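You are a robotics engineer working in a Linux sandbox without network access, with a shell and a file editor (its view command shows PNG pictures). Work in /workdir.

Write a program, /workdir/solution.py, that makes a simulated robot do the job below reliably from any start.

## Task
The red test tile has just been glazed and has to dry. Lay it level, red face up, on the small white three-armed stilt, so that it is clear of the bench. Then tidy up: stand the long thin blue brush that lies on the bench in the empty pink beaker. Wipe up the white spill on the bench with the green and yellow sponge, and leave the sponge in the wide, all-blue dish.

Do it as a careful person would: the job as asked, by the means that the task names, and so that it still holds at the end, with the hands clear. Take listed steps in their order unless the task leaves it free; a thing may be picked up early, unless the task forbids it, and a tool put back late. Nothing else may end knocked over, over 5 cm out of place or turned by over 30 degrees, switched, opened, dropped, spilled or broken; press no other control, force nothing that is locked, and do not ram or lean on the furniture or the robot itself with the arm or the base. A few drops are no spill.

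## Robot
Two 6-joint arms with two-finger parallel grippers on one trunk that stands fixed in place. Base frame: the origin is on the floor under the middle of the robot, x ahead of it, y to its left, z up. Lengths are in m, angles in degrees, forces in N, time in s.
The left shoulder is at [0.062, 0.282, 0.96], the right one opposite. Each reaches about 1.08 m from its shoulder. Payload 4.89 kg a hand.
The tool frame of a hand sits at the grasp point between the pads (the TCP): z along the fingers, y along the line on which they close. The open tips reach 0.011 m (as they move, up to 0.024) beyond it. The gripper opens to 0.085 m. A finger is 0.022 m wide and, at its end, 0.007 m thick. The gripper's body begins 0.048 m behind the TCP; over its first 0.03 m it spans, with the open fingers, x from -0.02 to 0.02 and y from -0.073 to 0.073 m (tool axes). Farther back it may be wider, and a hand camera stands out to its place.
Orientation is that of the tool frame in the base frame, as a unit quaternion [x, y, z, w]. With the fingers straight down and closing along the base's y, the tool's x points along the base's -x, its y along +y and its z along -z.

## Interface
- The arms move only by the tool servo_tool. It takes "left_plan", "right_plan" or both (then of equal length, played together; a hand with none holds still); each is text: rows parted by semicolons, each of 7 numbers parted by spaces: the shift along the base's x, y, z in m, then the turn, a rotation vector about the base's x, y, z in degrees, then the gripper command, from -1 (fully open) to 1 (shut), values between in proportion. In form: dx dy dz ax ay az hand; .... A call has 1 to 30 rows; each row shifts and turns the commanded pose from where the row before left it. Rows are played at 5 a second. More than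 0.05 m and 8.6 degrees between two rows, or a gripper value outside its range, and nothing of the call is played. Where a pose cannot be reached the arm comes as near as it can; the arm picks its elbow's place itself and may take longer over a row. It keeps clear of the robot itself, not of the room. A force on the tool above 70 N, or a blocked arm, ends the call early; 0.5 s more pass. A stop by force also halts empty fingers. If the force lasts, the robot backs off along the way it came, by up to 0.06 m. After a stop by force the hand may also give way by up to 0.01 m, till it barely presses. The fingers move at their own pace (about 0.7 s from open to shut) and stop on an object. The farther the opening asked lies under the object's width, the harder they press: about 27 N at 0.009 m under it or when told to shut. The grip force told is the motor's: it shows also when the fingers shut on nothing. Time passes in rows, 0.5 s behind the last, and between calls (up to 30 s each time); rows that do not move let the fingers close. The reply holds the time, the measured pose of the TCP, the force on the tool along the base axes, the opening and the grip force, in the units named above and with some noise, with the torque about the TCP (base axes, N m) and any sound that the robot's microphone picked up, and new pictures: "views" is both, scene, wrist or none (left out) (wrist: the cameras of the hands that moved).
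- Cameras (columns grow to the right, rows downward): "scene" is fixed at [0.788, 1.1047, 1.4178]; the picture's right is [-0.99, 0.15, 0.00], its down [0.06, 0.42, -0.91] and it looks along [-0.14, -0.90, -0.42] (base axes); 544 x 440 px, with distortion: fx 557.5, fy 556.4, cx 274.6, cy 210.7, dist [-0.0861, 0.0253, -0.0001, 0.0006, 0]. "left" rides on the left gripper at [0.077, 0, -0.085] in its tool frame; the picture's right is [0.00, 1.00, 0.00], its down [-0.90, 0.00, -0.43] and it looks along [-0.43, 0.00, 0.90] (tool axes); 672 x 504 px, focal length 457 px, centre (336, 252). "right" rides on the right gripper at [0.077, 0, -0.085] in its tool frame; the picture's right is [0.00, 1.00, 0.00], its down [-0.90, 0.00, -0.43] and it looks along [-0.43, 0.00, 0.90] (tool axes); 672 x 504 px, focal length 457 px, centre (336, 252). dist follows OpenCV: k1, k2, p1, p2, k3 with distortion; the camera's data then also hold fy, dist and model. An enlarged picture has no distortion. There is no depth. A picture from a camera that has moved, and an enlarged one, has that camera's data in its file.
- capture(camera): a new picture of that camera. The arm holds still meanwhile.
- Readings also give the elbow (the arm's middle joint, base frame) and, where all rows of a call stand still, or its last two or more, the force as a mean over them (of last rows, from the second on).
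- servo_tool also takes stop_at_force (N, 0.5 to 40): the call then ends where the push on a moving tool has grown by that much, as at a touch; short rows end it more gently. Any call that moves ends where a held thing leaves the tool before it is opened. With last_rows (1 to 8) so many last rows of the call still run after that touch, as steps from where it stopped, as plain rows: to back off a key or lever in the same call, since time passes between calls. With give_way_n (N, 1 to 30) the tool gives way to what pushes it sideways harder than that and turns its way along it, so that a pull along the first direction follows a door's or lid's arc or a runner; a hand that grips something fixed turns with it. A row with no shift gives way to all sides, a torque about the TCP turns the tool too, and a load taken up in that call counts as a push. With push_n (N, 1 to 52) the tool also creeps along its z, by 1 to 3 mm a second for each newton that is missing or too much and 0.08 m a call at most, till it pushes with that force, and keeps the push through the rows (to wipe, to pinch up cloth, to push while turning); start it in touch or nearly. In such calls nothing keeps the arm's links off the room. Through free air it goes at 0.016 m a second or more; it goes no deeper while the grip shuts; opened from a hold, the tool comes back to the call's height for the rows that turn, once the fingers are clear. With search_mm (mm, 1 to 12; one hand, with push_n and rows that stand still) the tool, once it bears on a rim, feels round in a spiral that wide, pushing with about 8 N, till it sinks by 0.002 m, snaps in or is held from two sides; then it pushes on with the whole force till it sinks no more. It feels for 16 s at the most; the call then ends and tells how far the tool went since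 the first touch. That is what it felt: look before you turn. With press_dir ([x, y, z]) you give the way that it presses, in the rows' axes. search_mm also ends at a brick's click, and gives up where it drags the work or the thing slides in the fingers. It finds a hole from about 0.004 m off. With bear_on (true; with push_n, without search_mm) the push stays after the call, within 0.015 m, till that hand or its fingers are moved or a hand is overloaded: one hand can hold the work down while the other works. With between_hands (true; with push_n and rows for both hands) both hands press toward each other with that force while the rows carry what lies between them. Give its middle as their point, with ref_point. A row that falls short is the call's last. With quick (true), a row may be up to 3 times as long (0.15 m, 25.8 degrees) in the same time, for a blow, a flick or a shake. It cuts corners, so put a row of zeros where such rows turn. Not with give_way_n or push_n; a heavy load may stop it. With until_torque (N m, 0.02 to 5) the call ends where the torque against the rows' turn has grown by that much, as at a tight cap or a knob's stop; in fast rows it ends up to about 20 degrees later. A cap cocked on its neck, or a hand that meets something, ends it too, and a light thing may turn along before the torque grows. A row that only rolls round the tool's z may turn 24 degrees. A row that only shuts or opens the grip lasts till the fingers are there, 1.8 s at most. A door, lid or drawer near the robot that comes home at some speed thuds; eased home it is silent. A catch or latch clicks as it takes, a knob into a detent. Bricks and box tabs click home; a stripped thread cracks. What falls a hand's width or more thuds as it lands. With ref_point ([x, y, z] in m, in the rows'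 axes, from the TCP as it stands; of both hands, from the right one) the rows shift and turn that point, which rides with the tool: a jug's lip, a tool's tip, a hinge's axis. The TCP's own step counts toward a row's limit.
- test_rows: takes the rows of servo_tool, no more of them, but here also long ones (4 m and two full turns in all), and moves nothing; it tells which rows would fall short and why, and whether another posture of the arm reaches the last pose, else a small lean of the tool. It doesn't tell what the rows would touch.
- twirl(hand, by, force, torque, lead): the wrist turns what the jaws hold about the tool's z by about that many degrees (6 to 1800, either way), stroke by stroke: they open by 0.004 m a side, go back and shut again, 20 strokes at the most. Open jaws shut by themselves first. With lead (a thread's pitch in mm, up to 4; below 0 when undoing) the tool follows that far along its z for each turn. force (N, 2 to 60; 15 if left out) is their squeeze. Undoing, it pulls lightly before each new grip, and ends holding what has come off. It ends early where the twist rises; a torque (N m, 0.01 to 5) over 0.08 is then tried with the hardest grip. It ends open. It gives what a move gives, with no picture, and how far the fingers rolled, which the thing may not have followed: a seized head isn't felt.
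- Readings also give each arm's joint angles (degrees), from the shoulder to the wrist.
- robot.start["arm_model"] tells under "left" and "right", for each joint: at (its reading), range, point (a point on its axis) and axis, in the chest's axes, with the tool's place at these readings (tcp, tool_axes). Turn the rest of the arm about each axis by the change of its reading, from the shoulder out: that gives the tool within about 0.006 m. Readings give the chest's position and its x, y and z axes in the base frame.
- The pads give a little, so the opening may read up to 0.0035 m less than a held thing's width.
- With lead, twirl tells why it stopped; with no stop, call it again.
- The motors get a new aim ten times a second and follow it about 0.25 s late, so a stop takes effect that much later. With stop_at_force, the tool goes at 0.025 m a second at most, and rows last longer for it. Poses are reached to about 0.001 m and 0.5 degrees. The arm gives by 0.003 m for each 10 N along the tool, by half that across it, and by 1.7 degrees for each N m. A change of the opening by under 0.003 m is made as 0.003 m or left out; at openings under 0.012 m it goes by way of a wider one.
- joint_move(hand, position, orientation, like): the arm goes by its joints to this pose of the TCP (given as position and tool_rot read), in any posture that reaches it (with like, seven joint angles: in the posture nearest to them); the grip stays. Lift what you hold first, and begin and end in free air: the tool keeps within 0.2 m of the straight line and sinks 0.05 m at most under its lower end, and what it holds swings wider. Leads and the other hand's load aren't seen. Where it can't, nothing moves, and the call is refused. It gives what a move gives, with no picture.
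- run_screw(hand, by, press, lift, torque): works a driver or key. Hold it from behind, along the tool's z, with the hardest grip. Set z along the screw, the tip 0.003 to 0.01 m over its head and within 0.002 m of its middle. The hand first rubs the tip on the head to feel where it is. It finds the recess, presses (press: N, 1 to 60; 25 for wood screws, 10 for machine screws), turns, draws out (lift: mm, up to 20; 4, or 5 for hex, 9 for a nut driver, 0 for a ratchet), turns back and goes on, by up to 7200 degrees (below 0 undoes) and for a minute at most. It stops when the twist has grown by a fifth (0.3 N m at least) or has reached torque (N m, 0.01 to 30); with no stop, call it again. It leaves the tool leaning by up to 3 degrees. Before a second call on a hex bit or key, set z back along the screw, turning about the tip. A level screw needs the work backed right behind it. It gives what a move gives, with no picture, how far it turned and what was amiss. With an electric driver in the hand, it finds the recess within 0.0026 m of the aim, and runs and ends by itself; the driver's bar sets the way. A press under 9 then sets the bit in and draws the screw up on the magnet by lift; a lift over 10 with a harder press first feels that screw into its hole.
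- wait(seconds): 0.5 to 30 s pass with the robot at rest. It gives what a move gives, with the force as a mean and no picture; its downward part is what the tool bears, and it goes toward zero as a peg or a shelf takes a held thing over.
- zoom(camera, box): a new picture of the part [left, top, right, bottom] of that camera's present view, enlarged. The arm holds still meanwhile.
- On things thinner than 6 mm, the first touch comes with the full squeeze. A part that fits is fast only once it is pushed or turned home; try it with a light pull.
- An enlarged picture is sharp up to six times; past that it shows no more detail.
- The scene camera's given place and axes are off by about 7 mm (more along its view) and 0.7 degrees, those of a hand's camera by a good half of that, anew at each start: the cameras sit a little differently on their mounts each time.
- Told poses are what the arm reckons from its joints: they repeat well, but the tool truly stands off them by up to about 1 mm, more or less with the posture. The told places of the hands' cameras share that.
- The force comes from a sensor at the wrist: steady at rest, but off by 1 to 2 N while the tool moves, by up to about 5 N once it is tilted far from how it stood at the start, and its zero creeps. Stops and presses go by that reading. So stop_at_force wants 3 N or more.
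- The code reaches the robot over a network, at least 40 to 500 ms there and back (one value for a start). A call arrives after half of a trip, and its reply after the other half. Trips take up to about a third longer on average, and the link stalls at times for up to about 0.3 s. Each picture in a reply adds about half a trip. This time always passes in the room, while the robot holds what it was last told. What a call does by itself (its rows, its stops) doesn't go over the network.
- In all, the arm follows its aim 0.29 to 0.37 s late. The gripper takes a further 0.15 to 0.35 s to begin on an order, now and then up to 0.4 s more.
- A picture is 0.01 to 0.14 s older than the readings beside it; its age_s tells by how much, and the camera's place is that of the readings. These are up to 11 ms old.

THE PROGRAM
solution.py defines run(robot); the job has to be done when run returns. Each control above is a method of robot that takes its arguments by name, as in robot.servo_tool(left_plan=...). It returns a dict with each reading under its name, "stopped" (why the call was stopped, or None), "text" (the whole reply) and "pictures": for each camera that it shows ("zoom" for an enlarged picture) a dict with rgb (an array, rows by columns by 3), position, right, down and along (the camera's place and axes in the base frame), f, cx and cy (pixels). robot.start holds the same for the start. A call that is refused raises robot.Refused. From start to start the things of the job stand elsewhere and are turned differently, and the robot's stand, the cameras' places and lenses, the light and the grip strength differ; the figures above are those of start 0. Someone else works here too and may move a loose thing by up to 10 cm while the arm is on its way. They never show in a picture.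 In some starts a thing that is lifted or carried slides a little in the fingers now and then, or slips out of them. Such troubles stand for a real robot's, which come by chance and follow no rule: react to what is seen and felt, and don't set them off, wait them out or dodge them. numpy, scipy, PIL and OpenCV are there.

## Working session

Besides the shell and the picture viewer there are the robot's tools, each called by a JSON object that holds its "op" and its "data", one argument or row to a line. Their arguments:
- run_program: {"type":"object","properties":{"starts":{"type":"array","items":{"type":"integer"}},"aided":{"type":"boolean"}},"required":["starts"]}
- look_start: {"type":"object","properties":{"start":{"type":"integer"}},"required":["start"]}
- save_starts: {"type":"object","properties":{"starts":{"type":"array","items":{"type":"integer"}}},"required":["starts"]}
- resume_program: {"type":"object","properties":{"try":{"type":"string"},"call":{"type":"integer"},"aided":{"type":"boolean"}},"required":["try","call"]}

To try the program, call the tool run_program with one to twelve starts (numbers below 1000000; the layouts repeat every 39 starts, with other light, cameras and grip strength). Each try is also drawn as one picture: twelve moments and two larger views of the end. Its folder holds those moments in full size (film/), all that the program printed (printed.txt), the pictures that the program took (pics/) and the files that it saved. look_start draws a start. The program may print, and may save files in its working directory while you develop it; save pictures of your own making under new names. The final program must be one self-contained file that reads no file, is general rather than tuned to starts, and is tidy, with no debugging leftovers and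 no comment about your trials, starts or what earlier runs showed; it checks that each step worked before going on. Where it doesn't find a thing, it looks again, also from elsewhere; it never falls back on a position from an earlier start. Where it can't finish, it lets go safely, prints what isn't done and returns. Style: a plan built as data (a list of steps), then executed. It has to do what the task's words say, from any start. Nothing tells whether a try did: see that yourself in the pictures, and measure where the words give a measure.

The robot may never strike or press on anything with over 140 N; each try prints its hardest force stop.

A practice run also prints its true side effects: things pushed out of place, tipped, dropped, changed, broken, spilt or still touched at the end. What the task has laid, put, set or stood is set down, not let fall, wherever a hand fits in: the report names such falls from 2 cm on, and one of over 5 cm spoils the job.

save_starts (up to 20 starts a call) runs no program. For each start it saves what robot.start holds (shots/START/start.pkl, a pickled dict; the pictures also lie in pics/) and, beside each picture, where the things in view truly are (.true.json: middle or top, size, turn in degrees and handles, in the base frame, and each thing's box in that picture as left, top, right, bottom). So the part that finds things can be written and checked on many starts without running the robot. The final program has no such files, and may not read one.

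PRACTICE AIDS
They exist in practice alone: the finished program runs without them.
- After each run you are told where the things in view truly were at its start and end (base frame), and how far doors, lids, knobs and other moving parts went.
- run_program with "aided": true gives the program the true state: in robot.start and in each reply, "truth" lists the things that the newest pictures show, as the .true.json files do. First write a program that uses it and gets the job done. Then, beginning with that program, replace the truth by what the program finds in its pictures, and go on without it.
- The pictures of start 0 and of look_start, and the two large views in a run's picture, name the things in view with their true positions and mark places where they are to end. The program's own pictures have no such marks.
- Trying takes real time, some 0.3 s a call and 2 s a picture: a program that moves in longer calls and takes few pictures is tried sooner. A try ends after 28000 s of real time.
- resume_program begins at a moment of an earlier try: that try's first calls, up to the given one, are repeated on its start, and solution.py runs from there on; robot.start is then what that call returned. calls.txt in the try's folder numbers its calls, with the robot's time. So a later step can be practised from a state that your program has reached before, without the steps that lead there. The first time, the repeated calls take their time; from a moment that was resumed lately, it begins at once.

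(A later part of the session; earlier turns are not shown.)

```bash
cd /workdir; cat dev/parts/40_arm.py dev/parts/50_choose.py
```

```text
# ---------------------------------------------------------------- moving an arm

@dataclass
class Load:
    """A held thing: its frame in the tool's, and the opening read when it was gripped."""
    name: str
    frame: np.ndarray
    width: float
    lost: bool = False


class Arm:
    def __init__(self, robot, name):
        self.robot, self.name = robot, name
        self.linkage = Linkage(1 if name == "left" else -1)
        self.opening, self.load, self.mount_error = OPEN, None, np.zeros(3)
        self.read(robot.start)

    def read(self, reply):
        """Take in a reply's readings; gives why the call was stopped, if it was."""
        axes = Rotation.from_quat(reply[f"{self.name}_tool_rot"]).as_matrix()
        self.frame = frame(axes, reply[f"{self.name}_position"])
        self.pose = self.linkage.poses(self.frame)
        self.width = reply[f"{self.name}_grip_width"]
        self.squeeze = reply[f"{self.name}_finger_force"]
        self.drag = np.hypot(*reply[f"{self.name}_contact_force"][:2])
        self.clock = reply["clock"]
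        if self.load and "left the tool" in (reply["stopped"] or ""):
            self.load.lost = True
        return reply["stopped"]

    @property
    def front(self):
        return front_balls(self.width, self.load)

    @property
    def holding(self):
        if self.load is None or self.load.lost:
            return False
        return self.squeeze > 1.5 if self.load.name == "sponge" else self.width > max(self.load.width - 0.004, 0.003)

    def play(self, poses, **options):
        frames = hand_frame(np.vstack([self.pose, poses]))
        turns = Rotation.from_matrix(frames[1:, :3, :3] @ np.swapaxes(frames[:-1, :3, :3], 1, 2))
        rows = np.column_stack([np.diff(frames[:, :3, 3], axis=0), turns.as_rotvec(degrees=True),
                                np.full(len(poses), 1 - 2 * self.opening / OPEN)])
        plan = ";".join(" ".join(f"{value:.5f}" for value in row) for row in rows)
        try:
            return self.read(self.robot.servo_tool(**{f"{self.name}_plan": plan}, **options))
        except self.robot.Refused as refusal:
            raise Trouble(f"a move was refused ({refusal})") from refusal

    def glide(self, goal, stride, **options):
        """Go straight to a pose by so much a row; gives why the arm stopped, if it did."""
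        for _ in range(20):
            way = np.abs(goal - self.pose)
            count = int(max(np.linalg.norm(way[:3]) / stride, way[3:].sum() / min(250 * stride, 8))) + 1
            stopped = self.play(line(self.pose, goal, count + 1)[1:31], **options)
            if stopped or count <= 30:
                return stopped
        return "it makes no headway"

    def move(self, goal, stride=None, **options):
        for _ in range(2):
            stopped = self.glide(goal, stride or (0.022 if self.load else 0.04), **options)
            if stopped:
                break
            if travel_cost(self.pose, goal) < 0.015:
                return
        raise Trouble(f"the {self.name} hand did not get to its pose ({stopped or 'it fell short'})")

    def touch(self, goal, force=4, stride=0.0015):
        """Creep toward a pose till the hand meets something; tells whether it did."""
        stopped = self.glide(goal, stride, stop_at_force=force)
        if stopped and "force" not in stopped:
            raise Trouble(f"the {self.name} hand was stopped ({stopped})")
        return bool(stopped)

    def set_opening(self, opening):
        if opening != self.opening:
            self.opening = opening
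            self.play([self.pose] * 3)

    def settle(self):
        self.read(self.robot.wait(seconds=0.5))

    def check_load(self):
        self.settle()
        if not self.holding:
            raise Trouble(f"the {self.load.name} has slipped out")

    def picture(self):
        self.settle()
        return self.robot.capture(camera=self.name)["pictures"][self.name]

    def view(self):
        return View(self.picture(), self.frame[:3, :3] @ self.mount_error, moved_balls(self.frame, self.front))


def front_balls(opening, load=None):
    """Balls that fill the fingers and what they hold, in the tool frame."""
    carried = [moved_balls(load.frame, LOAD_BALLS[load.name])] if load else []
    return np.vstack([finger_balls(opening), *carried])


# ---------------------------------------------------------------- choosing grips and viewpoints

@dataclass
class Handling:
    """How a thing is gripped: the openings before, on and asked of it, and the tips' height."""
    approach: float
    width: float
    asked: float
    top: float
    tip_height: float
    yaws: tuple
    pitches: tuple
    along: tuple = (0,)
    rolls: tuple = (0,)
    cost: float = 0.0


TILE_PITCHES = (0, -10, 10, -20, 20, -30, 30)
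HANDLINGS = {
    "tile": [Handling(0.070, TILE[1], 0, TILE[2], 0.0012, (0, 180), TILE_PITCHES),
             Handling(OPEN, TILE[0], 0, TILE[2], 0.0012, (90, 270), TILE_PITCHES, cost=0.006)],
    "brush": [Handling(0.026, 0.007, 0, 0.007, 0.0006, (0, 180), TILE_PITCHES, (0.036, 0.026), (0, -7, 7)),
              Handling(0.02, 0.007, 0, 0.007, 0.0004, (0, 180), TILE_PITCHES, (0, -0.03, -0.055, -0.076, 0.05),
                       (0, -7, 7, -13, 13), cost=0.01)],
    "sponge": [Handling(0.078, 0.046, 0.040, SPONGE[2], 0.010, (0, 180), tuple(range(-40, 41, 10)), (0, -0.01, 0.01))],
}


@dataclass
class Grip:
    """A tool frame in the frame of the thing that it grips."""
    handling: Handling
    frame: np.ndarray
    cost: float

    @property
    def standoff(self):
        """How far the hand is drawn back when its tips are just clear of the thing."""
        return (self.handling.top - self.handling.tip_height + 0.016) / -self.frame[2, 2]


def grips_on(name):
    """The ways to grip a thing, with the pads' bearing part where it is meant to be."""
    grips = []
    for handling in HANDLINGS[name]:
        pad = pad_points(handling.width)
        for yaw, pitch, roll, along in grid(handling.yaws, handling.pitches, handling.rolls, handling.along):
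            tool = hand_frame((0, 0, 0, yaw, pitch, roll))
            tool[2, 3] = handling.tip_height - located(tool, tip_corners(handling.width))[:, 2].min()
            points = located(tool, pad)
            tool[:2, 3] = (along, 0) - points[points[:, 2] < handling.top, :2].mean(0)
            cost = (handling.cost + 0.001 * abs(roll) + 0.3 * abs(along - handling.along[0])
                    + 0.0001 * abs(pitch) + 0.008 * (pitch / max(handling.pitches)) ** 2)
            grips.append(Grip(handling, tool, cost))
    return grips


@dataclass
class Goal:
    """The frames at which a thing may be put on a base, and how far the hand comes down and draws back.

    If the thing rests in another way there, look names that way and stance is its frame in the thing's.
    """
    frames: np.ndarray
    base: str
    hover: float
    retreat: float = 0.05
    look: str = None
    stance: np.ndarray = field(default_factory=frame)


YAWS = np.arange(-180, 180, 15)
TIGHT_ROOM, LEAST_ROOM, AMPLE_ROOM = 0.003, 0.005, 0.025


def goal_at(base, place):
    """Where the thing that belongs on or in base has to get, given the base's place."""
    places = grid(place[:1], place[1:2], YAWS)
    if base == "beaker":
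        lean = frame(turn(1, -70), (-0.014, 0, 0.002)) @ frame(turn(0, (0, -25, 25)))
        standing = lean @ frame(origin=(BRUSH_LENGTH / 2, 0, -BRUSH_RADIUS))
        frames = (bench_frame(places, BEAKER_FLOOR)[:, None] @ standing).reshape(-1, 4, 4)
        return Goal(frames, base, 0.125, 0.14, "brush standing")
    height, hover = {"stilt": (STILT_HEIGHT, 0.015), "dish": (DISH_FLOOR, 0.035)}.get(base, (0, 0.02))
    return Goal(bench_frame(places, height), base, hover)


def goal_on_end(place, end):
    """Where the upturned sponge has to get to stand on one end (1 or -1), from which it can be pushed over."""
    stance = frame(np.array([(0, end, 0), (0, 0, -1), (-end, 0, 0)]).T, (end * SPONGE[0] / 2, 0, SPONGE[2] / 2))
    frames = goal_at("bench", place).frames @ np.linalg.inv(stance)
    return Goal(frames, "bench", 0.02, 0.08, "sponge on end", stance)


def room_to_grip(world, arm, name, grip):
    """The pose for a grip, and the free room on the way in to it."""
    pose = arm.linkage.poses(world.frame(name) @ grip.frame)
    way = line(pose, backed(pose, grip.standoff + 0.015), 4)
    front = finger_balls(grip.handling.approach)
    return pose, world.clearance(arm.linkage, way, front, (name, world.seat(name)[0], "bench", "spill")).min()


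def room_to_put(world, arm, load, goal):
    """The poses that put a load at a goal's frames, and the free room on the way down to each."""
    poses = arm.linkage.poses(goal.frames @ np.linalg.inv(load.frame))
    ways = np.stack([shifted(poses, share * goal.hover * UP) for share in (0, 0.5, 1)]
                    + [backed(poses, share * goal.retreat) for share in (0.5, 1)], 1)
    front = np.vstack([front_balls(load.width, load), finger_balls(load.width + 0.025)])
    room = world.clearance(arm.linkage, ways, front, (load.name, goal.base, "bench", "spill")).min(1)
    if goal.base == "beaker":
        room = np.minimum(room, 2 * (poses[:, 2] - BENCH - BEAKER_HEIGHT - 0.008))
    return poses, room


def best_grip(world, arms, name, goals, chance=0.0):
    """The arm and grip with the most room, give or take chance, both where the thing lies and at all its goals."""
    if world.is_caught(name) or world.looks[name] in STANDING:
        return None
    options = [(room_to_grip(world, arm, name, grip), arm, grip) for arm in arms for grip in grips_on(name)]
    options = [(min(room, AMPLE_ROOM),
                grip.cost + 0.004 * travel_cost(pose, arm.pose) + chance * world.random.random(), arm, grip)
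               for (pose, room), arm, grip in options if room > LEAST_ROOM]
    best, best_merit = None, -np.inf
    for room, cost, arm, grip in sorted(options, key=lambda option: option[1] - option[0]):
        if room - cost <= best_merit:
            break
        load = Load(name, np.linalg.inv(grip.frame), grip.handling.width)
        room = min([room] + [room_to_put(world, arm, load, goal)[1].max() for goal in goals])
        if room > LEAST_ROOM and room - cost > best_merit:
            best, best_merit = (arm, grip), room - cost
    return best


def pinches_on(body, opening, roll_cost):
    """Rough holds that do for drawing a soft thing along the bench: tool frames in its frame, and their costs.

    The tips are down at the bench, so that the thing can't roll out under them.
    """
    skews, pitches, rolls, alongs, asides, ends = grid(
        np.arange(-45, 46, 7.5), np.arange(-60, 61, 7.5), np.arange(-18, 19, 6),
        (0, -0.01, 0.01, -0.02, 0.02, -0.03, 0.03), (0, -0.007, 0.007), (0, 180)).T
    tools = hand_frame(np.column_stack([np.zeros((len(skews), 3)), skews + ends, pitches, rolls]))
    tips = np.vstack([tip_corners(width) for width in (opening, 0.06, 0.04, 0.02)])
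    tools[:, 2, 3] = 0.002 - located(tools, tips)[..., 2].min(1)
    pads = located(tools, pad_points(0.03)[::7])
    bearing = pads[..., 2:] < body[-1]
    tools[:, :2, 3] = np.column_stack([alongs, asides]) - (pads[..., :2] * bearing).sum(1) / bearing.sum(1)
    fingers = moved_balls(frame(origin=BENCH * UP) @ tools, finger_balls(opening))
    gaps = (distance(fingers[..., :3], [body]) - fingers[..., 3]).min(1)
    costs = (0.00025 * np.abs(skews) + 0.0001 * np.abs(pitches) + roll_cost * np.abs(rolls)
             + 0.2 * np.abs(asides) + 15 * alongs ** 2 + np.maximum(0.003 - gaps, 0))
    return tools[gaps > -0.002], costs[gaps > -0.002]


def ways_out(world, name):
    """Shifts that take a thing along the bench into the open, the best first."""
    place = world.places[name]
    lengths, bearings = grid(np.arange(0.12, 0.33, 0.04), np.arange(110, 251, 5)).T
    shifts = lengths[:, None] * turn(2, bearings)[..., 0]
    shifts = shifts[world.over_bench(place + shifts, 0.11)]
    lying = moved_balls(bench_frame(place), LOAD_BALLS[name])
    swept = lying[:, :3] + np.linspace(0.15, 1, 10)[:, None, None, None] * shifts[:, None]
    gaps = (np.minimum(distance(swept, world.fittings()) + 0.012, distance(swept, world.things((name,))) - 0.012)
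            - lying[:, 3]).min(-1)
    merits = np.minimum(gaps[-1], 0.06) + 3 * np.minimum(gaps.min(0), 0.02) - 0.1 * apart(place + shifts, (0.6, -0.1))
    return [shifts[i] for i in np.argsort(-merits) if gaps[:, i].min() > min(0, gaps[0].max() - 0.004)]


def best_pull(world, arms, name):
    """An arm, its opening and its poses for drawing a soft thing out: before the pinch, at it and at the end."""
    def room_at(arm, opening, poses):
        return world.clearance(arm.linkage, poses, finger_balls(opening), (name, "bench", "spill"))

    options = []
    for opening in (OPEN, 0.07):
        tools, costs = pinches_on(world.body(name), opening, 0.0012 if world.is_caught(name) else 0.0004)
        for arm in arms:
            poses = arm.linkage.poses(world.frame(name) @ tools)
            entries = backed(poses, (world.body(name)[-1] + 0.008) / -tools[:, 2, 2, None])
            room = np.full(len(poses), 0.015)
            for share in (0, 0.5, 1):
                rows = room > TIGHT_ROOM
                room[rows] = np.minimum(room[rows], room_at(arm, opening, (poses + share * (entries - poses))[rows]))
            merits = 2.5 * room - costs - 0.002 * travel_cost(poses, arm.pose)
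            options += [(merits[i], room[i], arm, opening, entries[i], poses[i])
                        for i in np.flatnonzero(room > TIGHT_ROOM)]
    shifts = ways_out(world, name)
    for _, room, arm, opening, entry, pose in sorted(options, key=lambda option: -option[0])[:100]:
        for shift in shifts:
            if room_at(arm, opening, line(pose, shifted(pose, shift), 16)).min() > max(0.75 * room, TIGHT_ROOM):
                return arm, opening, entry, pose, shifted(pose, shift)
    raise Trouble(f"the {name} is out of reach")


def leaning_back(world, arm, name, pose, heading):
    """A pose with the shut tips just above their place, and the fingers pointing along heading as far as may be."""
    tips = backed(pose, -tip_reach(0))[:3] + 0.015 * UP
    poses = backed(grid(*tips[:, None], pose[3:4], np.arange(-30, 31, 10), (0, -10, 10)), tip_reach(0))
    ways = np.vstack([line(pose, poses, 6), [backed(poses, 0.06)]])
    room = world.clearance(arm.linkage, ways, finger_balls(OPEN), (name, "bench", "spill")).min(0)
    poses = np.vstack([poses[room > LEAST_ROOM], pose])
    return poses[np.argmax(hand_frame(poses)[:, :3, 2] @ heading)]


def best_nudge(world, arms, name):
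    """An arm, and the poses between which its shut fingers push the standing sponge over, green side up."""
    options, height = [], 0.75 * world.body(name)[-1]
    landed = located(world.frame(name), line((0, -0.04, 0.016), (0, -0.07, 0.016), 2))
    if distance(landed, world.solids((name, "bench", "spill"))).min() < 0.045 or not world.over_bench(landed).all():
        return None
    for yaw, pitch in grid(YAWS[::3], (0, -20, 20)):
        way = hand_frame([(0, y, height, yaw, pitch, 0) for y in np.linspace(0.042, -0.035, 5)])
        for arm in arms:
            poses = arm.linkage.poses(world.frame(name) @ way @ frame(origin=(0, 0, -tip_reach(0))))
            room = min(world.clearance(arm.linkage, poses, finger_balls(0), (name,)).min(), AMPLE_ROOM)
            if room > LEAST_ROOM:
                options.append((room - 0.004 * travel_cost(poses[0], arm.pose), arm, poses[0], poses[-1]))
    return max(options, key=lambda option: option[0])[1:] if options else None


def open_place(world, name, near, margin=0.055):
    """A place on the bench for a thing, near a point and well clear of everything else."""
    x0, x1, y0, y1 = world.area
    places = grid(np.arange(x0 + 0.13, x1, 0.02), np.arange(y0, y1, 0.02), (0,))
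    gaps = distance(places + BENCH * UP, world.solids((name, "bench")))
    return places[np.argmax(np.minimum(gaps, BODIES[name][3] + margin) - 0.15 * apart(places, near))]


def best_viewpoint(world, arm, points, reach, subject=None, near=None, attitudes=None, unlike=()):
    """The pose from which an arm's camera sees points best from about reach away, and its merit.

    The pose keeps close to near, if given, and looks from another side than the eyes in unlike.
    """
    if attitudes is None:
        attitudes = grid(YAWS[::2], (-25, -10, 5, 20, 35), (0,))
    asides, shares = ((0, -12, 12, -24, 24), (0.8, 1, 1.25, 1.6)) if arm.load else ((0,), (1, 1.25, 1.6))
    aims = grid((6, 15, 24), asides, reach * np.array(shares))
    targets = CAMERA_AT + (turn(1, -aims[:, 0]) @ turn(0, aims[:, 1]))[..., 2] * aims[:, 2:]
    axes = hand_frame(np.pad(attitudes, ((0, 0), (3, 0))))[:, None, :3, :3]
    frames = frame(axes, points.mean(0) - (axes @ targets[..., None])[..., 0]).reshape(-1, 4, 4)
    poses = arm.linkage.poses(frames)
    room = world.clearance(arm.linkage, poses, arm.front)
    usable = (room > 0.012) & (world.over_bench(poses) if arm.load else True)
    if not usable.any():
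        return None, -np.inf
    frames, poses, room = frames[usable], poses[usable], room[usable]
    rays = located(np.linalg.inv(frames), points) - CAMERA_AT
    right, down, along = np.moveaxis(rays @ CAMERA_AXES, -1, 0)
    seen = (np.abs(right) < 0.68 * along) & (np.abs(down) < 0.5 * along)
    front = arm.front[:, :3] - CAMERA_AT
    passing = dot(front, front) - (rays @ front.T) ** 2 / dot(rays, rays)[..., None]
    seen &= (passing > (1.2 * arm.front[:, 3]) ** 2).all(-1)
    eyes = located(frames, CAMERA_AT[None])
    solids = world.solids((subject, "bench", "spill"))
    seen &= np.all([distance(points + share * (eyes - points), solids) > 0.003
                    for share in (0.05, 0.12, 0.2, 0.3, 0.4, 0.5, 0.6, 0.75)], 0)
    sights = eyes[:, 0] - points.mean(0)
    lengths = np.linalg.norm(sights, axis=1)
    merit = (2.5 * seen.mean(1) + 4 * np.minimum(room, 0.05) - 0.25 * lengths / reach + 0.6 * sights[:, 2] / lengths
             - (0.4 * travel_cost(poses, arm.pose) if near is None else 0.6 * travel_cost(poses, near)))
    merit -= 3 * world.exposure(poses, arm.load) + 4 * np.maximum(0.01 - world.beaker_margin(poses, arm.front), 0)
    for eye in unlike:
        earlier = (eye - points.mean(0)) / np.linalg.norm(eye - points.mean(0))
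        merit -= 0.5 * ramp(sights @ earlier / lengths, 0.75, 1)
    return poses[np.argmax(merit)], merit.max()


def wiping_way(world, arm, stain, overshoot):
    """Poses that take the held sponge to and fro over the stained points, and their free room."""
    options = []
    for yaw in YAWS:
        turned = bench_frame((*stain.mean(0)[:2], yaw))
        local = located(np.linalg.inv(turned), stain)[:, :2]
        inset = np.array(SPONGE[:2]) / 2 - (overshoot, 0.03 + overshoot / 2)
        low, high = local.min(0) + inset, local.max(0) - inset
        low, high = np.minimum(low, (low + high) / 2), np.maximum(high, (low + high) / 2)
        lanes = np.linspace(low[0], high[0], int((high[0] - low[0]) / 0.03) + 2)
        corners = [(x, y, 0) for x in lanes for y in (low[1], high[1], low[1])]
        poses = arm.linkage.poses(turned @ frame(origin=corners) @ np.linalg.inv(arm.load.frame))
        way = np.vstack([line(a, b, 4) for a, b in zip(poses, poses[1:])])
        room = world.clearance(arm.linkage, way, arm.front, ("bench", "spill")).min()
        options.append((min(room, 0.04) - 0.02 * travel_cost(poses[0], arm.pose), poses, room))
    return max(options, key=lambda option: option[0])[1:]
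```

```bash
cd /workdir; cat dev/parts/30_world.py; cat dev/exp_f.py dev/exp_k.py dev/exp.sh dev/build.sh
```

```text
# ---------------------------------------------------------------- the workshop

def block(x0, x1, y0, y1, top, bottom=0.0):
    """A solid is (x, y, yaw, half length, half width, corner radius, bottom, top)."""
    return ((x0 + x1) / 2, (y0 + y1) / 2, 0, (x1 - x0) / 2, (y1 - y0) / 2, 0, bottom, top)


def post(x, y, radius, top, bottom=0.0):
    return (x, y, 0, 0, 0, radius, bottom, top)


def lever(foot, tip, y, radius):
    """A rod that leans from foot (x, height) to tip, as a stack of posts."""
    ends = line(foot, tip, 7)
    return [post((a[0] + b[0]) / 2, y, radius, b[1], a[1]) for a, b in zip(ends, ends[1:])]


# The fittings of the bench, measured from the middle of the extruder's front edge.
FITTINGS = np.array([
    # extruder
    block(0, 0.203, -0.082, 0.082, 0.006), block(0, 0.203, -0.061, 0.061, 0.12),
    block(0.01, 0.195, -0.035, 0.035, 0.215), block(0.045, 0.195, -0.03, 0.03, 0.335),
    post(0.07, 0, 0.012, 0.385), *lever((0.105, 0.29), (0.01, 0.58), -0.043, 0.02),
    # tile press
    block(-0.005, 0.195, 0.195, 0.365, 0.017), block(0.013, 0.136, 0.218, 0.342, 0.033),
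    post(0.162, 0.223, 0.015, 0.21), post(0.162, 0.337, 0.015, 0.21),
    block(0.038, 0.113, 0.23, 0.33, 0.105, 0.088), block(0.045, 0.145, 0.252, 0.308, 0.21, 0.145),
    block(0.142, 0.182, 0.205, 0.355, 0.21, 0.155), post(0.075, 0.28, 0.011, 0.26),
    *lever((0.11, 0.162), (0.025, 0.475), 0.238, 0.018),
    # banding wheel, pug mill, wedging slab with its lumps and jars, clay scraps, back board
    post(0.08, 0.55, 0.08, 0.085), post(0.08, 0.55, 0.112, 0.085, 0.05),
    block(-0.02, 0.19, -0.8, -0.223, 0.045), block(-0.03, 0.27, -0.9, -0.37, 0.35),
    block(-0.335, 0.27, 0.72, 1.2, 0.022), block(-0.3, 0.27, 0.81, 1.2, 0.14),
    post(-0.31, -0.37, 0.035, 0.06), post(-0.24, -0.47, 0.045, 0.06), block(-0.16, -0.05, -0.54, -0.42, 0.06),
    block(0.27, 0.4, -1.2, 1.2, 0.17),
])
WORK_AREA = np.array([-0.42, 0.24, -0.44, 0.75])
BENCH_TOP = block(0.25, 2, -2, 2, 0, -BENCH)
BODIES = {
    "tile": block(-0.035, 0.035, -0.025, 0.025, 0.018),
    "stilt": post(0, 0, 0.031, STILT_HEIGHT),
    "brush": block(-0.1, 0.1, -0.004, 0.004, 0.008),
    "brush standing": post(0, 0, 0.09, 0.2, 0.1),
    "beaker": post(0, 0, BEAKER_RADIUS, BEAKER_HEIGHT),
    "sponge": block(-0.045, 0.045, -0.03, 0.03, SPONGE[2]),
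    "sponge upturned": block(-0.045, 0.045, -0.03, 0.03, SPONGE[2]),
    **{look: block(-length / 2, length / 2, -0.016, 0.016, top) for look, (length, top) in STANDING.items()},
    "dish": post(0, 0, DISH_RADIUS, DISH_HEIGHT),
    "pan": post(0, 0, 0.031, 0.022),
    "spill": post(0, 0, 0.055, 0.0005),
    "plaque": block(-0.033, 0.033, -0.033, 0.033, 0.015),
}
SEATS = {"tile": ("stilt", STILT_HEIGHT), "sponge": ("dish", DISH_FLOOR)}


def distance(points, solids):
    """From each point to the nearest of the solids; below zero inside one."""
    if len(points) > 1 and points.size * len(solids) > 1e6:
        return np.concatenate([distance(half, solids) for half in np.array_split(points, 2)])
    x, y, yaw, half_x, half_y, radius, bottom, top = np.array(solids, np.float32).T
    points = points.astype(np.float32)
    dx, dy, height = points[..., 0, None] - x, points[..., 1, None] - y, points[..., 2, None] - BENCH
    cos, sin = np.cos(np.radians(yaw)), np.sin(np.radians(yaw))
    u, v = np.abs(dx * cos + dy * sin) - half_x, np.abs(dy * cos - dx * sin) - half_y

    def beyond(a, b):
        return np.sqrt(np.maximum(a, 0) ** 2 + np.maximum(b, 0) ** 2) + np.minimum(np.maximum(a, b), 0)

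    return beyond(beyond(u, v) - radius, np.maximum(bottom - height, height - top)).min(-1)


class World:
    """What is known of the bench: where the extruder stands, and where and how the loose things lie."""

    def __init__(self):
        self.anchor = None
        self.places, self.looks = {}, {}
        self.random = np.random.default_rng(0)

    def note(self, name, look, place):
        self.places[name], self.looks[name] = place, look
        if {"brush", "beaker"} <= set(self.places) and self.looks["brush"] == "brush standing":
            self.places["brush"] = self.places["beaker"]

    def shape(self, name):
        return SHAPES[self.looks[name]]

    def body(self, name):
        return BODIES[self.looks[name]]

    @property
    def area(self):
        return WORK_AREA + np.repeat(self.anchor[:2], 2)

    def over_bench(self, poses, margin=0.06):
        return poses[..., 0] > self.area[0] + margin

    def seat(self, name):
        """What a thing lies on, and how high above the bench."""
        base, height = SEATS.get(name, (None, 0))
        if base in self.places and name in self.places and apart(self.places[name], self.places[base]) < 0.04:
            return base, height
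        return "bench", 0.0

    def frame(self, name):
        return bench_frame(self.places[name], self.seat(name)[1])

    def is_caught(self, name):
        """Whether the thing is the sponge and has a corner squeezed under a machine."""
        rim = outline(rectangle(-SPONGE[0] / 2, SPONGE[0] / 2, SPONGE[1] / 2), 0.008, 30)[0]
        return self.looks[name] == "sponge" and distance(located(self.frame(name), rim), self.fittings()).min() < -0.002

    def fittings(self):
        return [] if self.anchor is None else list(FITTINGS + np.pad(self.anchor[:2], (0, 6)))

    def things(self, without=()):
        return [(*place, *self.body(name)[3:]) for name, place in self.places.items() if name not in without]

    def solids(self, without=()):
        return self.fittings() + self.things(without) + ([] if "bench" in without else [BENCH_TOP])

    def clearance(self, linkage, poses, front, touching=()):
        """The free room round an arm at each pose; below zero where it can't be there.

        front holds the balls of the fingers and their load, which may meet what is in touching.
        """
        shape, poses = poses.shape[:-1], poses.reshape(-1, 6)
        slack, links = linkage.posture(poses)
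        room = 0.006 + 0.002 * slack
        for parts, without in ((moved_balls(hand_frame(poses), front), touching), (links, ())):
            rows = room > -0.01
            gaps = distance(parts[rows, :, :3], self.solids(without)) - parts[rows, :, 3]
            room[rows] = np.minimum(room[rows], gaps.min(-1))
        return room.reshape(shape)

    def beaker_margin(self, poses, front):
        """How far a hand at each pose stays from all places to which someone may move the beaker."""
        if "beaker" not in self.places:
            return np.ones(poses.shape[:-1])
        hand = moved_balls(hand_frame(poses), np.vstack([front, BODY_BALLS]))
        anywhere = post(*self.places["beaker"][:2], BEAKER_RADIUS + 0.1, BEAKER_HEIGHT)
        return (distance(hand[..., :3], [anywhere]) - hand[..., 3]).min(-1)

    def exposure(self, poses, load):
        """How bad it would be for a load to fall from each pose: its height, and more over other things."""
        if load is None:
            return np.zeros(poses.shape[:-1])
        middles = (hand_frame(poses) @ load.frame)[..., :3, 3]
        gaps = distance(middles * (1, 1, 0) + BENCH * UP, self.solids(("bench", "stilt", "dish")))
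        return middles[..., 2] - BENCH + 0.1 * ramp(gaps, 0.07, 0.02)

    def route(self, linkage, start, goal, front, load):
        """Poses to go through from start to goal, on a short way that keeps its distance and a load low.

        The way is sought among scattered poses, other ones each time; None if they hold none.
        """
        nodes = [start, goal]
        for end in (start, goal):
            for via in (shifted(end, 0.025 * UP), shifted(end, 0.05 * UP), shifted(end, 0.14 * UP),
                        backed(end, 0.08), backed(end, 0.2)):
                nodes += [via, shifted(via, (-0.15, 0, 0)), np.array([*via[:3], *(start + goal - end)[3:]])]
        nodes = np.vstack([nodes, shifted(line(start, goal, 120), (-0.06, 0, 0.06))
                           + self.random.normal(size=(120, 6)) * (0.1, 0.08, 0.06, 40, 20, 4)])
        room = self.clearance(linkage, nodes, front)
        usable = (room > 0.012) & (self.over_bench(nodes) if load else True)
        usable[:2] = True
        nodes, room = nodes[usable], room[usable]
        costs = travel_cost(nodes[:, None], nodes) + 0.05
        tried = set()
        while len(tried) < 1500:
            lengths, before = dijkstra(costs, indices=0, return_predecessors=True)
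            if np.isinf(lengths[1]):
                break
            path = [1]
            while path[0]:
                path.insert(0, before[path[0]])
            untried = [leg for leg in zip(path, path[1:]) if leg not in tried]
            if not untried:
                return nodes[path[1:]]
            for a, b in untried:
                tried.add((a, b))
                leg = line(nodes[a], nodes[b], int(costs[a, b] / 0.012))
                along = self.clearance(linkage, leg, front)
                passable = along.min() >= min(room[a], room[b], 0.012) - 0.002
                risk = (60 * np.maximum(0.04 - along, 0) + 6 * np.maximum(self.exposure(leg, load) - 0.06, 0)
                        + 20 * np.maximum(0.01 - self.beaker_margin(leg, front), 0))
                costs[a, b] *= 1 + risk.mean() if passable else np.inf
        return None


def travel_cost(a, b):
    return np.linalg.norm((np.asarray(a) - b) * (1, 1, 1, 0.002, 0.004, 0.004), axis=-1)


def deep_pinch(W,arm,name='sponge'):
    F=W.frame(name)
    if F[0,0]<0: F=F@frame(turn(2,180))
    best=None
    for opening in (.07,.085):
        sk,pi,ro,al,asd,end=grid(np.arange(-40,41,5),np.arange(15,56,5),np.arange(-16,17,4),(-.03,-.02,-.01,0),(0,-.005,.005),(0,180)).T
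        sg=np.where(end,-1,1)
        tools=hand_frame(np.column_stack([np.zeros((len(sk),3)),sk+end,pi*sg,ro]))
        tips=np.vstack([tip_corners(x) for x in (opening,.06,.04,.02)])
        tools[:,2,3]=.002-located(tools,tips)[...,2].min(1)
        pads=located(tools,pad_points(.03)[::7]); b=pads[...,2:]<.032
        tools[:,:2,3]=np.column_stack([al,asd])-(pads[...,:2]*b).sum(1)/b.sum(1)
        fg=moved_balls(frame(origin=BENCH*UP)@tools,finger_balls(opening))
        gaps=(distance(fg[...,:3],[W.body(name)])-fg[...,3]).min(1)
        cost=.00025*abs(sk)+.0002*pi+.001*abs(ro)+.2*abs(asd)+40*al**2+np.maximum(.002-gaps,0)
        ok=gaps>-.003; tools,cost=tools[ok],cost[ok]
        poses=arm.linkage.poses(F@tools); entries=backed(poses,.04/-tools[:,2,2,None])
        room=np.full(len(poses),.007)
        for s in (0,.5,1):
            r=room>.003
            if r.any(): room[r]=np.minimum(room[r],W.clearance(arm.linkage,(poses+s*(entries-poses))[r],finger_balls(opening),(name,'bench','spill')))
        m=np.where(room>.003,2.5*room-cost,-9); k=np.argmax(m)
        if best is None or m[k]>best[0]: best=(m[k],opening,entries[k],poses[k],(np.linalg.inv(F)@hand_frame(poses[k]))[:2,3].round(3),room[k])
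    return best
def run(robot):
    import os,re
    i,w=known(robot); W=w.world; arm=w.left; name='sponge'
    S=int(re.search(r'start(\d+)',os.getcwd()).group(1))//39%6
    def say(t):
        r=robot.wait(seconds=.5); arm.read(r); f=np.array(r[arm.name+'_contact_force'])
        print(t,round(arm.width*1000),round(arm.squeeze),f.round().astype(int).tolist()); return np.hypot(*f[:2])
    def look(entry):
        w.locate(name,w.view_from_near(arm,w.outline_of(name),entry,subject=name))
        rim=located(W.frame(name),outline(rectangle(-.045,.045,.03),.008,30)[0])
        print('now',W.looks[name],(W.places[name]-W.anchor).round(3).tolist(),'under',round(rim[:,1].max()-W.anchor[1]-.195,4))
    if i==27:
        _,opening,entry,pose,end=best_pull(W,[arm],name)
        arm.set_opening(opening); w.travel(arm,entry); arm.touch(pose,force=10,stride=.004)
        arm.set_opening(.035); arm.glide(shifted(pose,(-.018,.022,0)),.004); say('swung')
        arm.set_opening(.06); arm.move(shifted(arm.pose,(entry-pose)[:3]),stride=.008); arm.set_opening(OPEN); look(entry)
    for attempt in range(3):
        m,opening,entry,pose,loc,room=deep_pinch(W,arm); print('PINCH',round(m,3),opening,pose[3:].round().tolist(),loc,round(room,3))
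        if m<-1: break
        arm.set_opening(opening); w.travel(arm,entry); arm.touch(pose,force=10,stride=.004)
        arm.set_opening({4:.008,5:.018}.get(S,.014)); say('shut')
        base=pose
        if S in (2,3):
            for tw in (45,35,25,15,0):
                base=arm.linkage.poses(hand_frame(shifted(pose,(-.012,0,.004)))@frame(turn(2,tw if S==2 else -tw)))
                if W.clearance(arm.linkage,np.vstack([line(pose,base,5),line(base,shifted(base,(-.09,0,0)),6)]),finger_balls(.02),(name,'bench','spill')).min()>.003: break
            arm.glide(base,.008); say(f'twist{tw}')
        way=np.array([-1,0,.4 if S==1 else 0])
        if S==4:
            for y in (-.5,-.4,-.3,-.2,-.1,0):
                way[1]=y
                if W.clearance(arm.linkage,line(pose,shifted(pose,.07*way),9),finger_balls(.02),(name,'bench','spill')).min()>.003: break
            print('y',y)
        peak=0; st=None
        for k in range(2,9):
            st=arm.glide(shifted(base,(.01*k*way if k<8 else .07*way-(.01,0,0))),.005); f=say(k)
            if st or (peak>8 and f<.5*peak): break
            peak=max(peak,f)
        arm.picture()
        if S in (1,2,3): arm.glide(np.array([*arm.pose[:2],pose[2]+.002,*pose[3:]]),.006)
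        arm.set_opening(.03); arm.set_opening(.06); arm.move(shifted(arm.pose,(entry-pose)[:3]),stride=.008); arm.set_opening(OPEN); look(entry)
        if not W.is_caught(name): print('FREE'); break

def run(robot):
    robot.start.setdefault("pictures",{})["scene"]=robot.capture(camera="scene")["pictures"]["scene"]
    w=Worker(robot); W=w.world; W.anchor=np.array([.69,-.18,0]); arm=w.right; arm.opening=.04
    W.note('dish','dish',np.array([.62,-.342,0])); W.note('sponge','sponge',np.array([.62,-.342,75]))
    arm.set_opening(.075); release=arm.pose
    arm.move(backed(release,.05),stride=.012); arm.set_opening(OPEN)
    for _ in range(3):
        c=w.clings(arm,'sponge'); print('clings',c)
        if not c: break
        if FLIP: arm.frame=arm.frame*(-1,-1,1,1)
        w.strip_off(arm,release)
FLIP=False
cd /workdir; cat dev/parts/*.py > dev/sol.py; cat dev/sol.py dev/layouts.py dev/$1 dev/debug.py > solution.py
cd /workdir; cat dev/parts/*.py > dev/sol.py; cat dev/sol.py dev/debug.py > solution.py
```

```bash
cd /workdir; ls runs | tail -40; ls runs/036_start457; cat runs/036_start457/printed.txt; sed -n 125,165p runs/036_start457/calls.txt | cut -c1-220
```

```text
030_start339
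031_start390
031_start394
031_start396
031_start399
031_start402
031_start403
031_start408
031_start414
031_start417
031_start418
031_start424
031_start426
032_start418
033_start418
034_start418
035_start430
035_start431
035_start432
035_start434
035_start436
035_start437
035_start439
035_start440
035_start443
035_start444
035_start445
035_start446
036_start429
036_start448
036_start449
036_start450
036_start452
036_start454
036_start455
036_start456
036_start457
036_start464
036_start466
036_start467
calls.txt
film
film.png
pics
printed.txt
solution.py
Trouble: the sponge is out of reach.
Trouble: the sponge is out of reach.
Trouble: the sponge is out of reach.
Trouble: the sponge is out of reach.
Trouble: the sponge is out of reach.
Trouble: the sponge is out of reach.
Trouble: the sponge is out of reach.
Trouble: the sponge is out of reach.
Not done: wipe up the spill.
Trouble: the sponge is out of reach.
Trouble: the sponge is out of reach.
Trouble: the sponge is out of reach.
Trouble: the sponge is out of reach.
Trouble: the sponge is out of reach.
Trouble: the sponge is out of reach.
Trouble: the sponge is out of reach.
Trouble: the sponge is out of reach.
Not done: leave the sponge in the dish.
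125 240.2 s servo_tool
126 243.0 s servo_tool
127 244.4 s wait
128 244.9 s capture
129 246.6 s servo_tool
130 248.4 s servo_tool
131 249.8 s wait
132 250.3 s capture
133 253.3 s servo_tool
134 255.2 s servo_tool
135 256.6 s wait
136 257.2 s capture
137 265.0 s servo_tool
138 269.0 s servo_tool
139 272.0 s servo_tool
140 273.4 s wait
141 273.8 s capture
142 279.2 s servo_tool
143 282.9 s servo_tool
144 287.3 s servo_tool
145 289.0 s servo_tool
146 290.5 s servo_tool
147 297.6 s servo_tool
148 300.8 s servo_tool
149 307.7 s servo_tool
150 314.8 s servo_tool
151 316.3 s servo_tool
152 318.4 s servo_tool
153 321.1 s servo_tool
154 323.8 s servo_tool
155 326.0 s servo_tool
156 327.4 s wait
157 327.8 s capture
158 331.3 s servo_tool
159 332.7 s wait
160 333.1 s capture
161 336.8 s servo_tool
162 338.2 s wait
163 338.7 s capture
164 341.2 s servo_tool
165 342.9 s servo_tool
```

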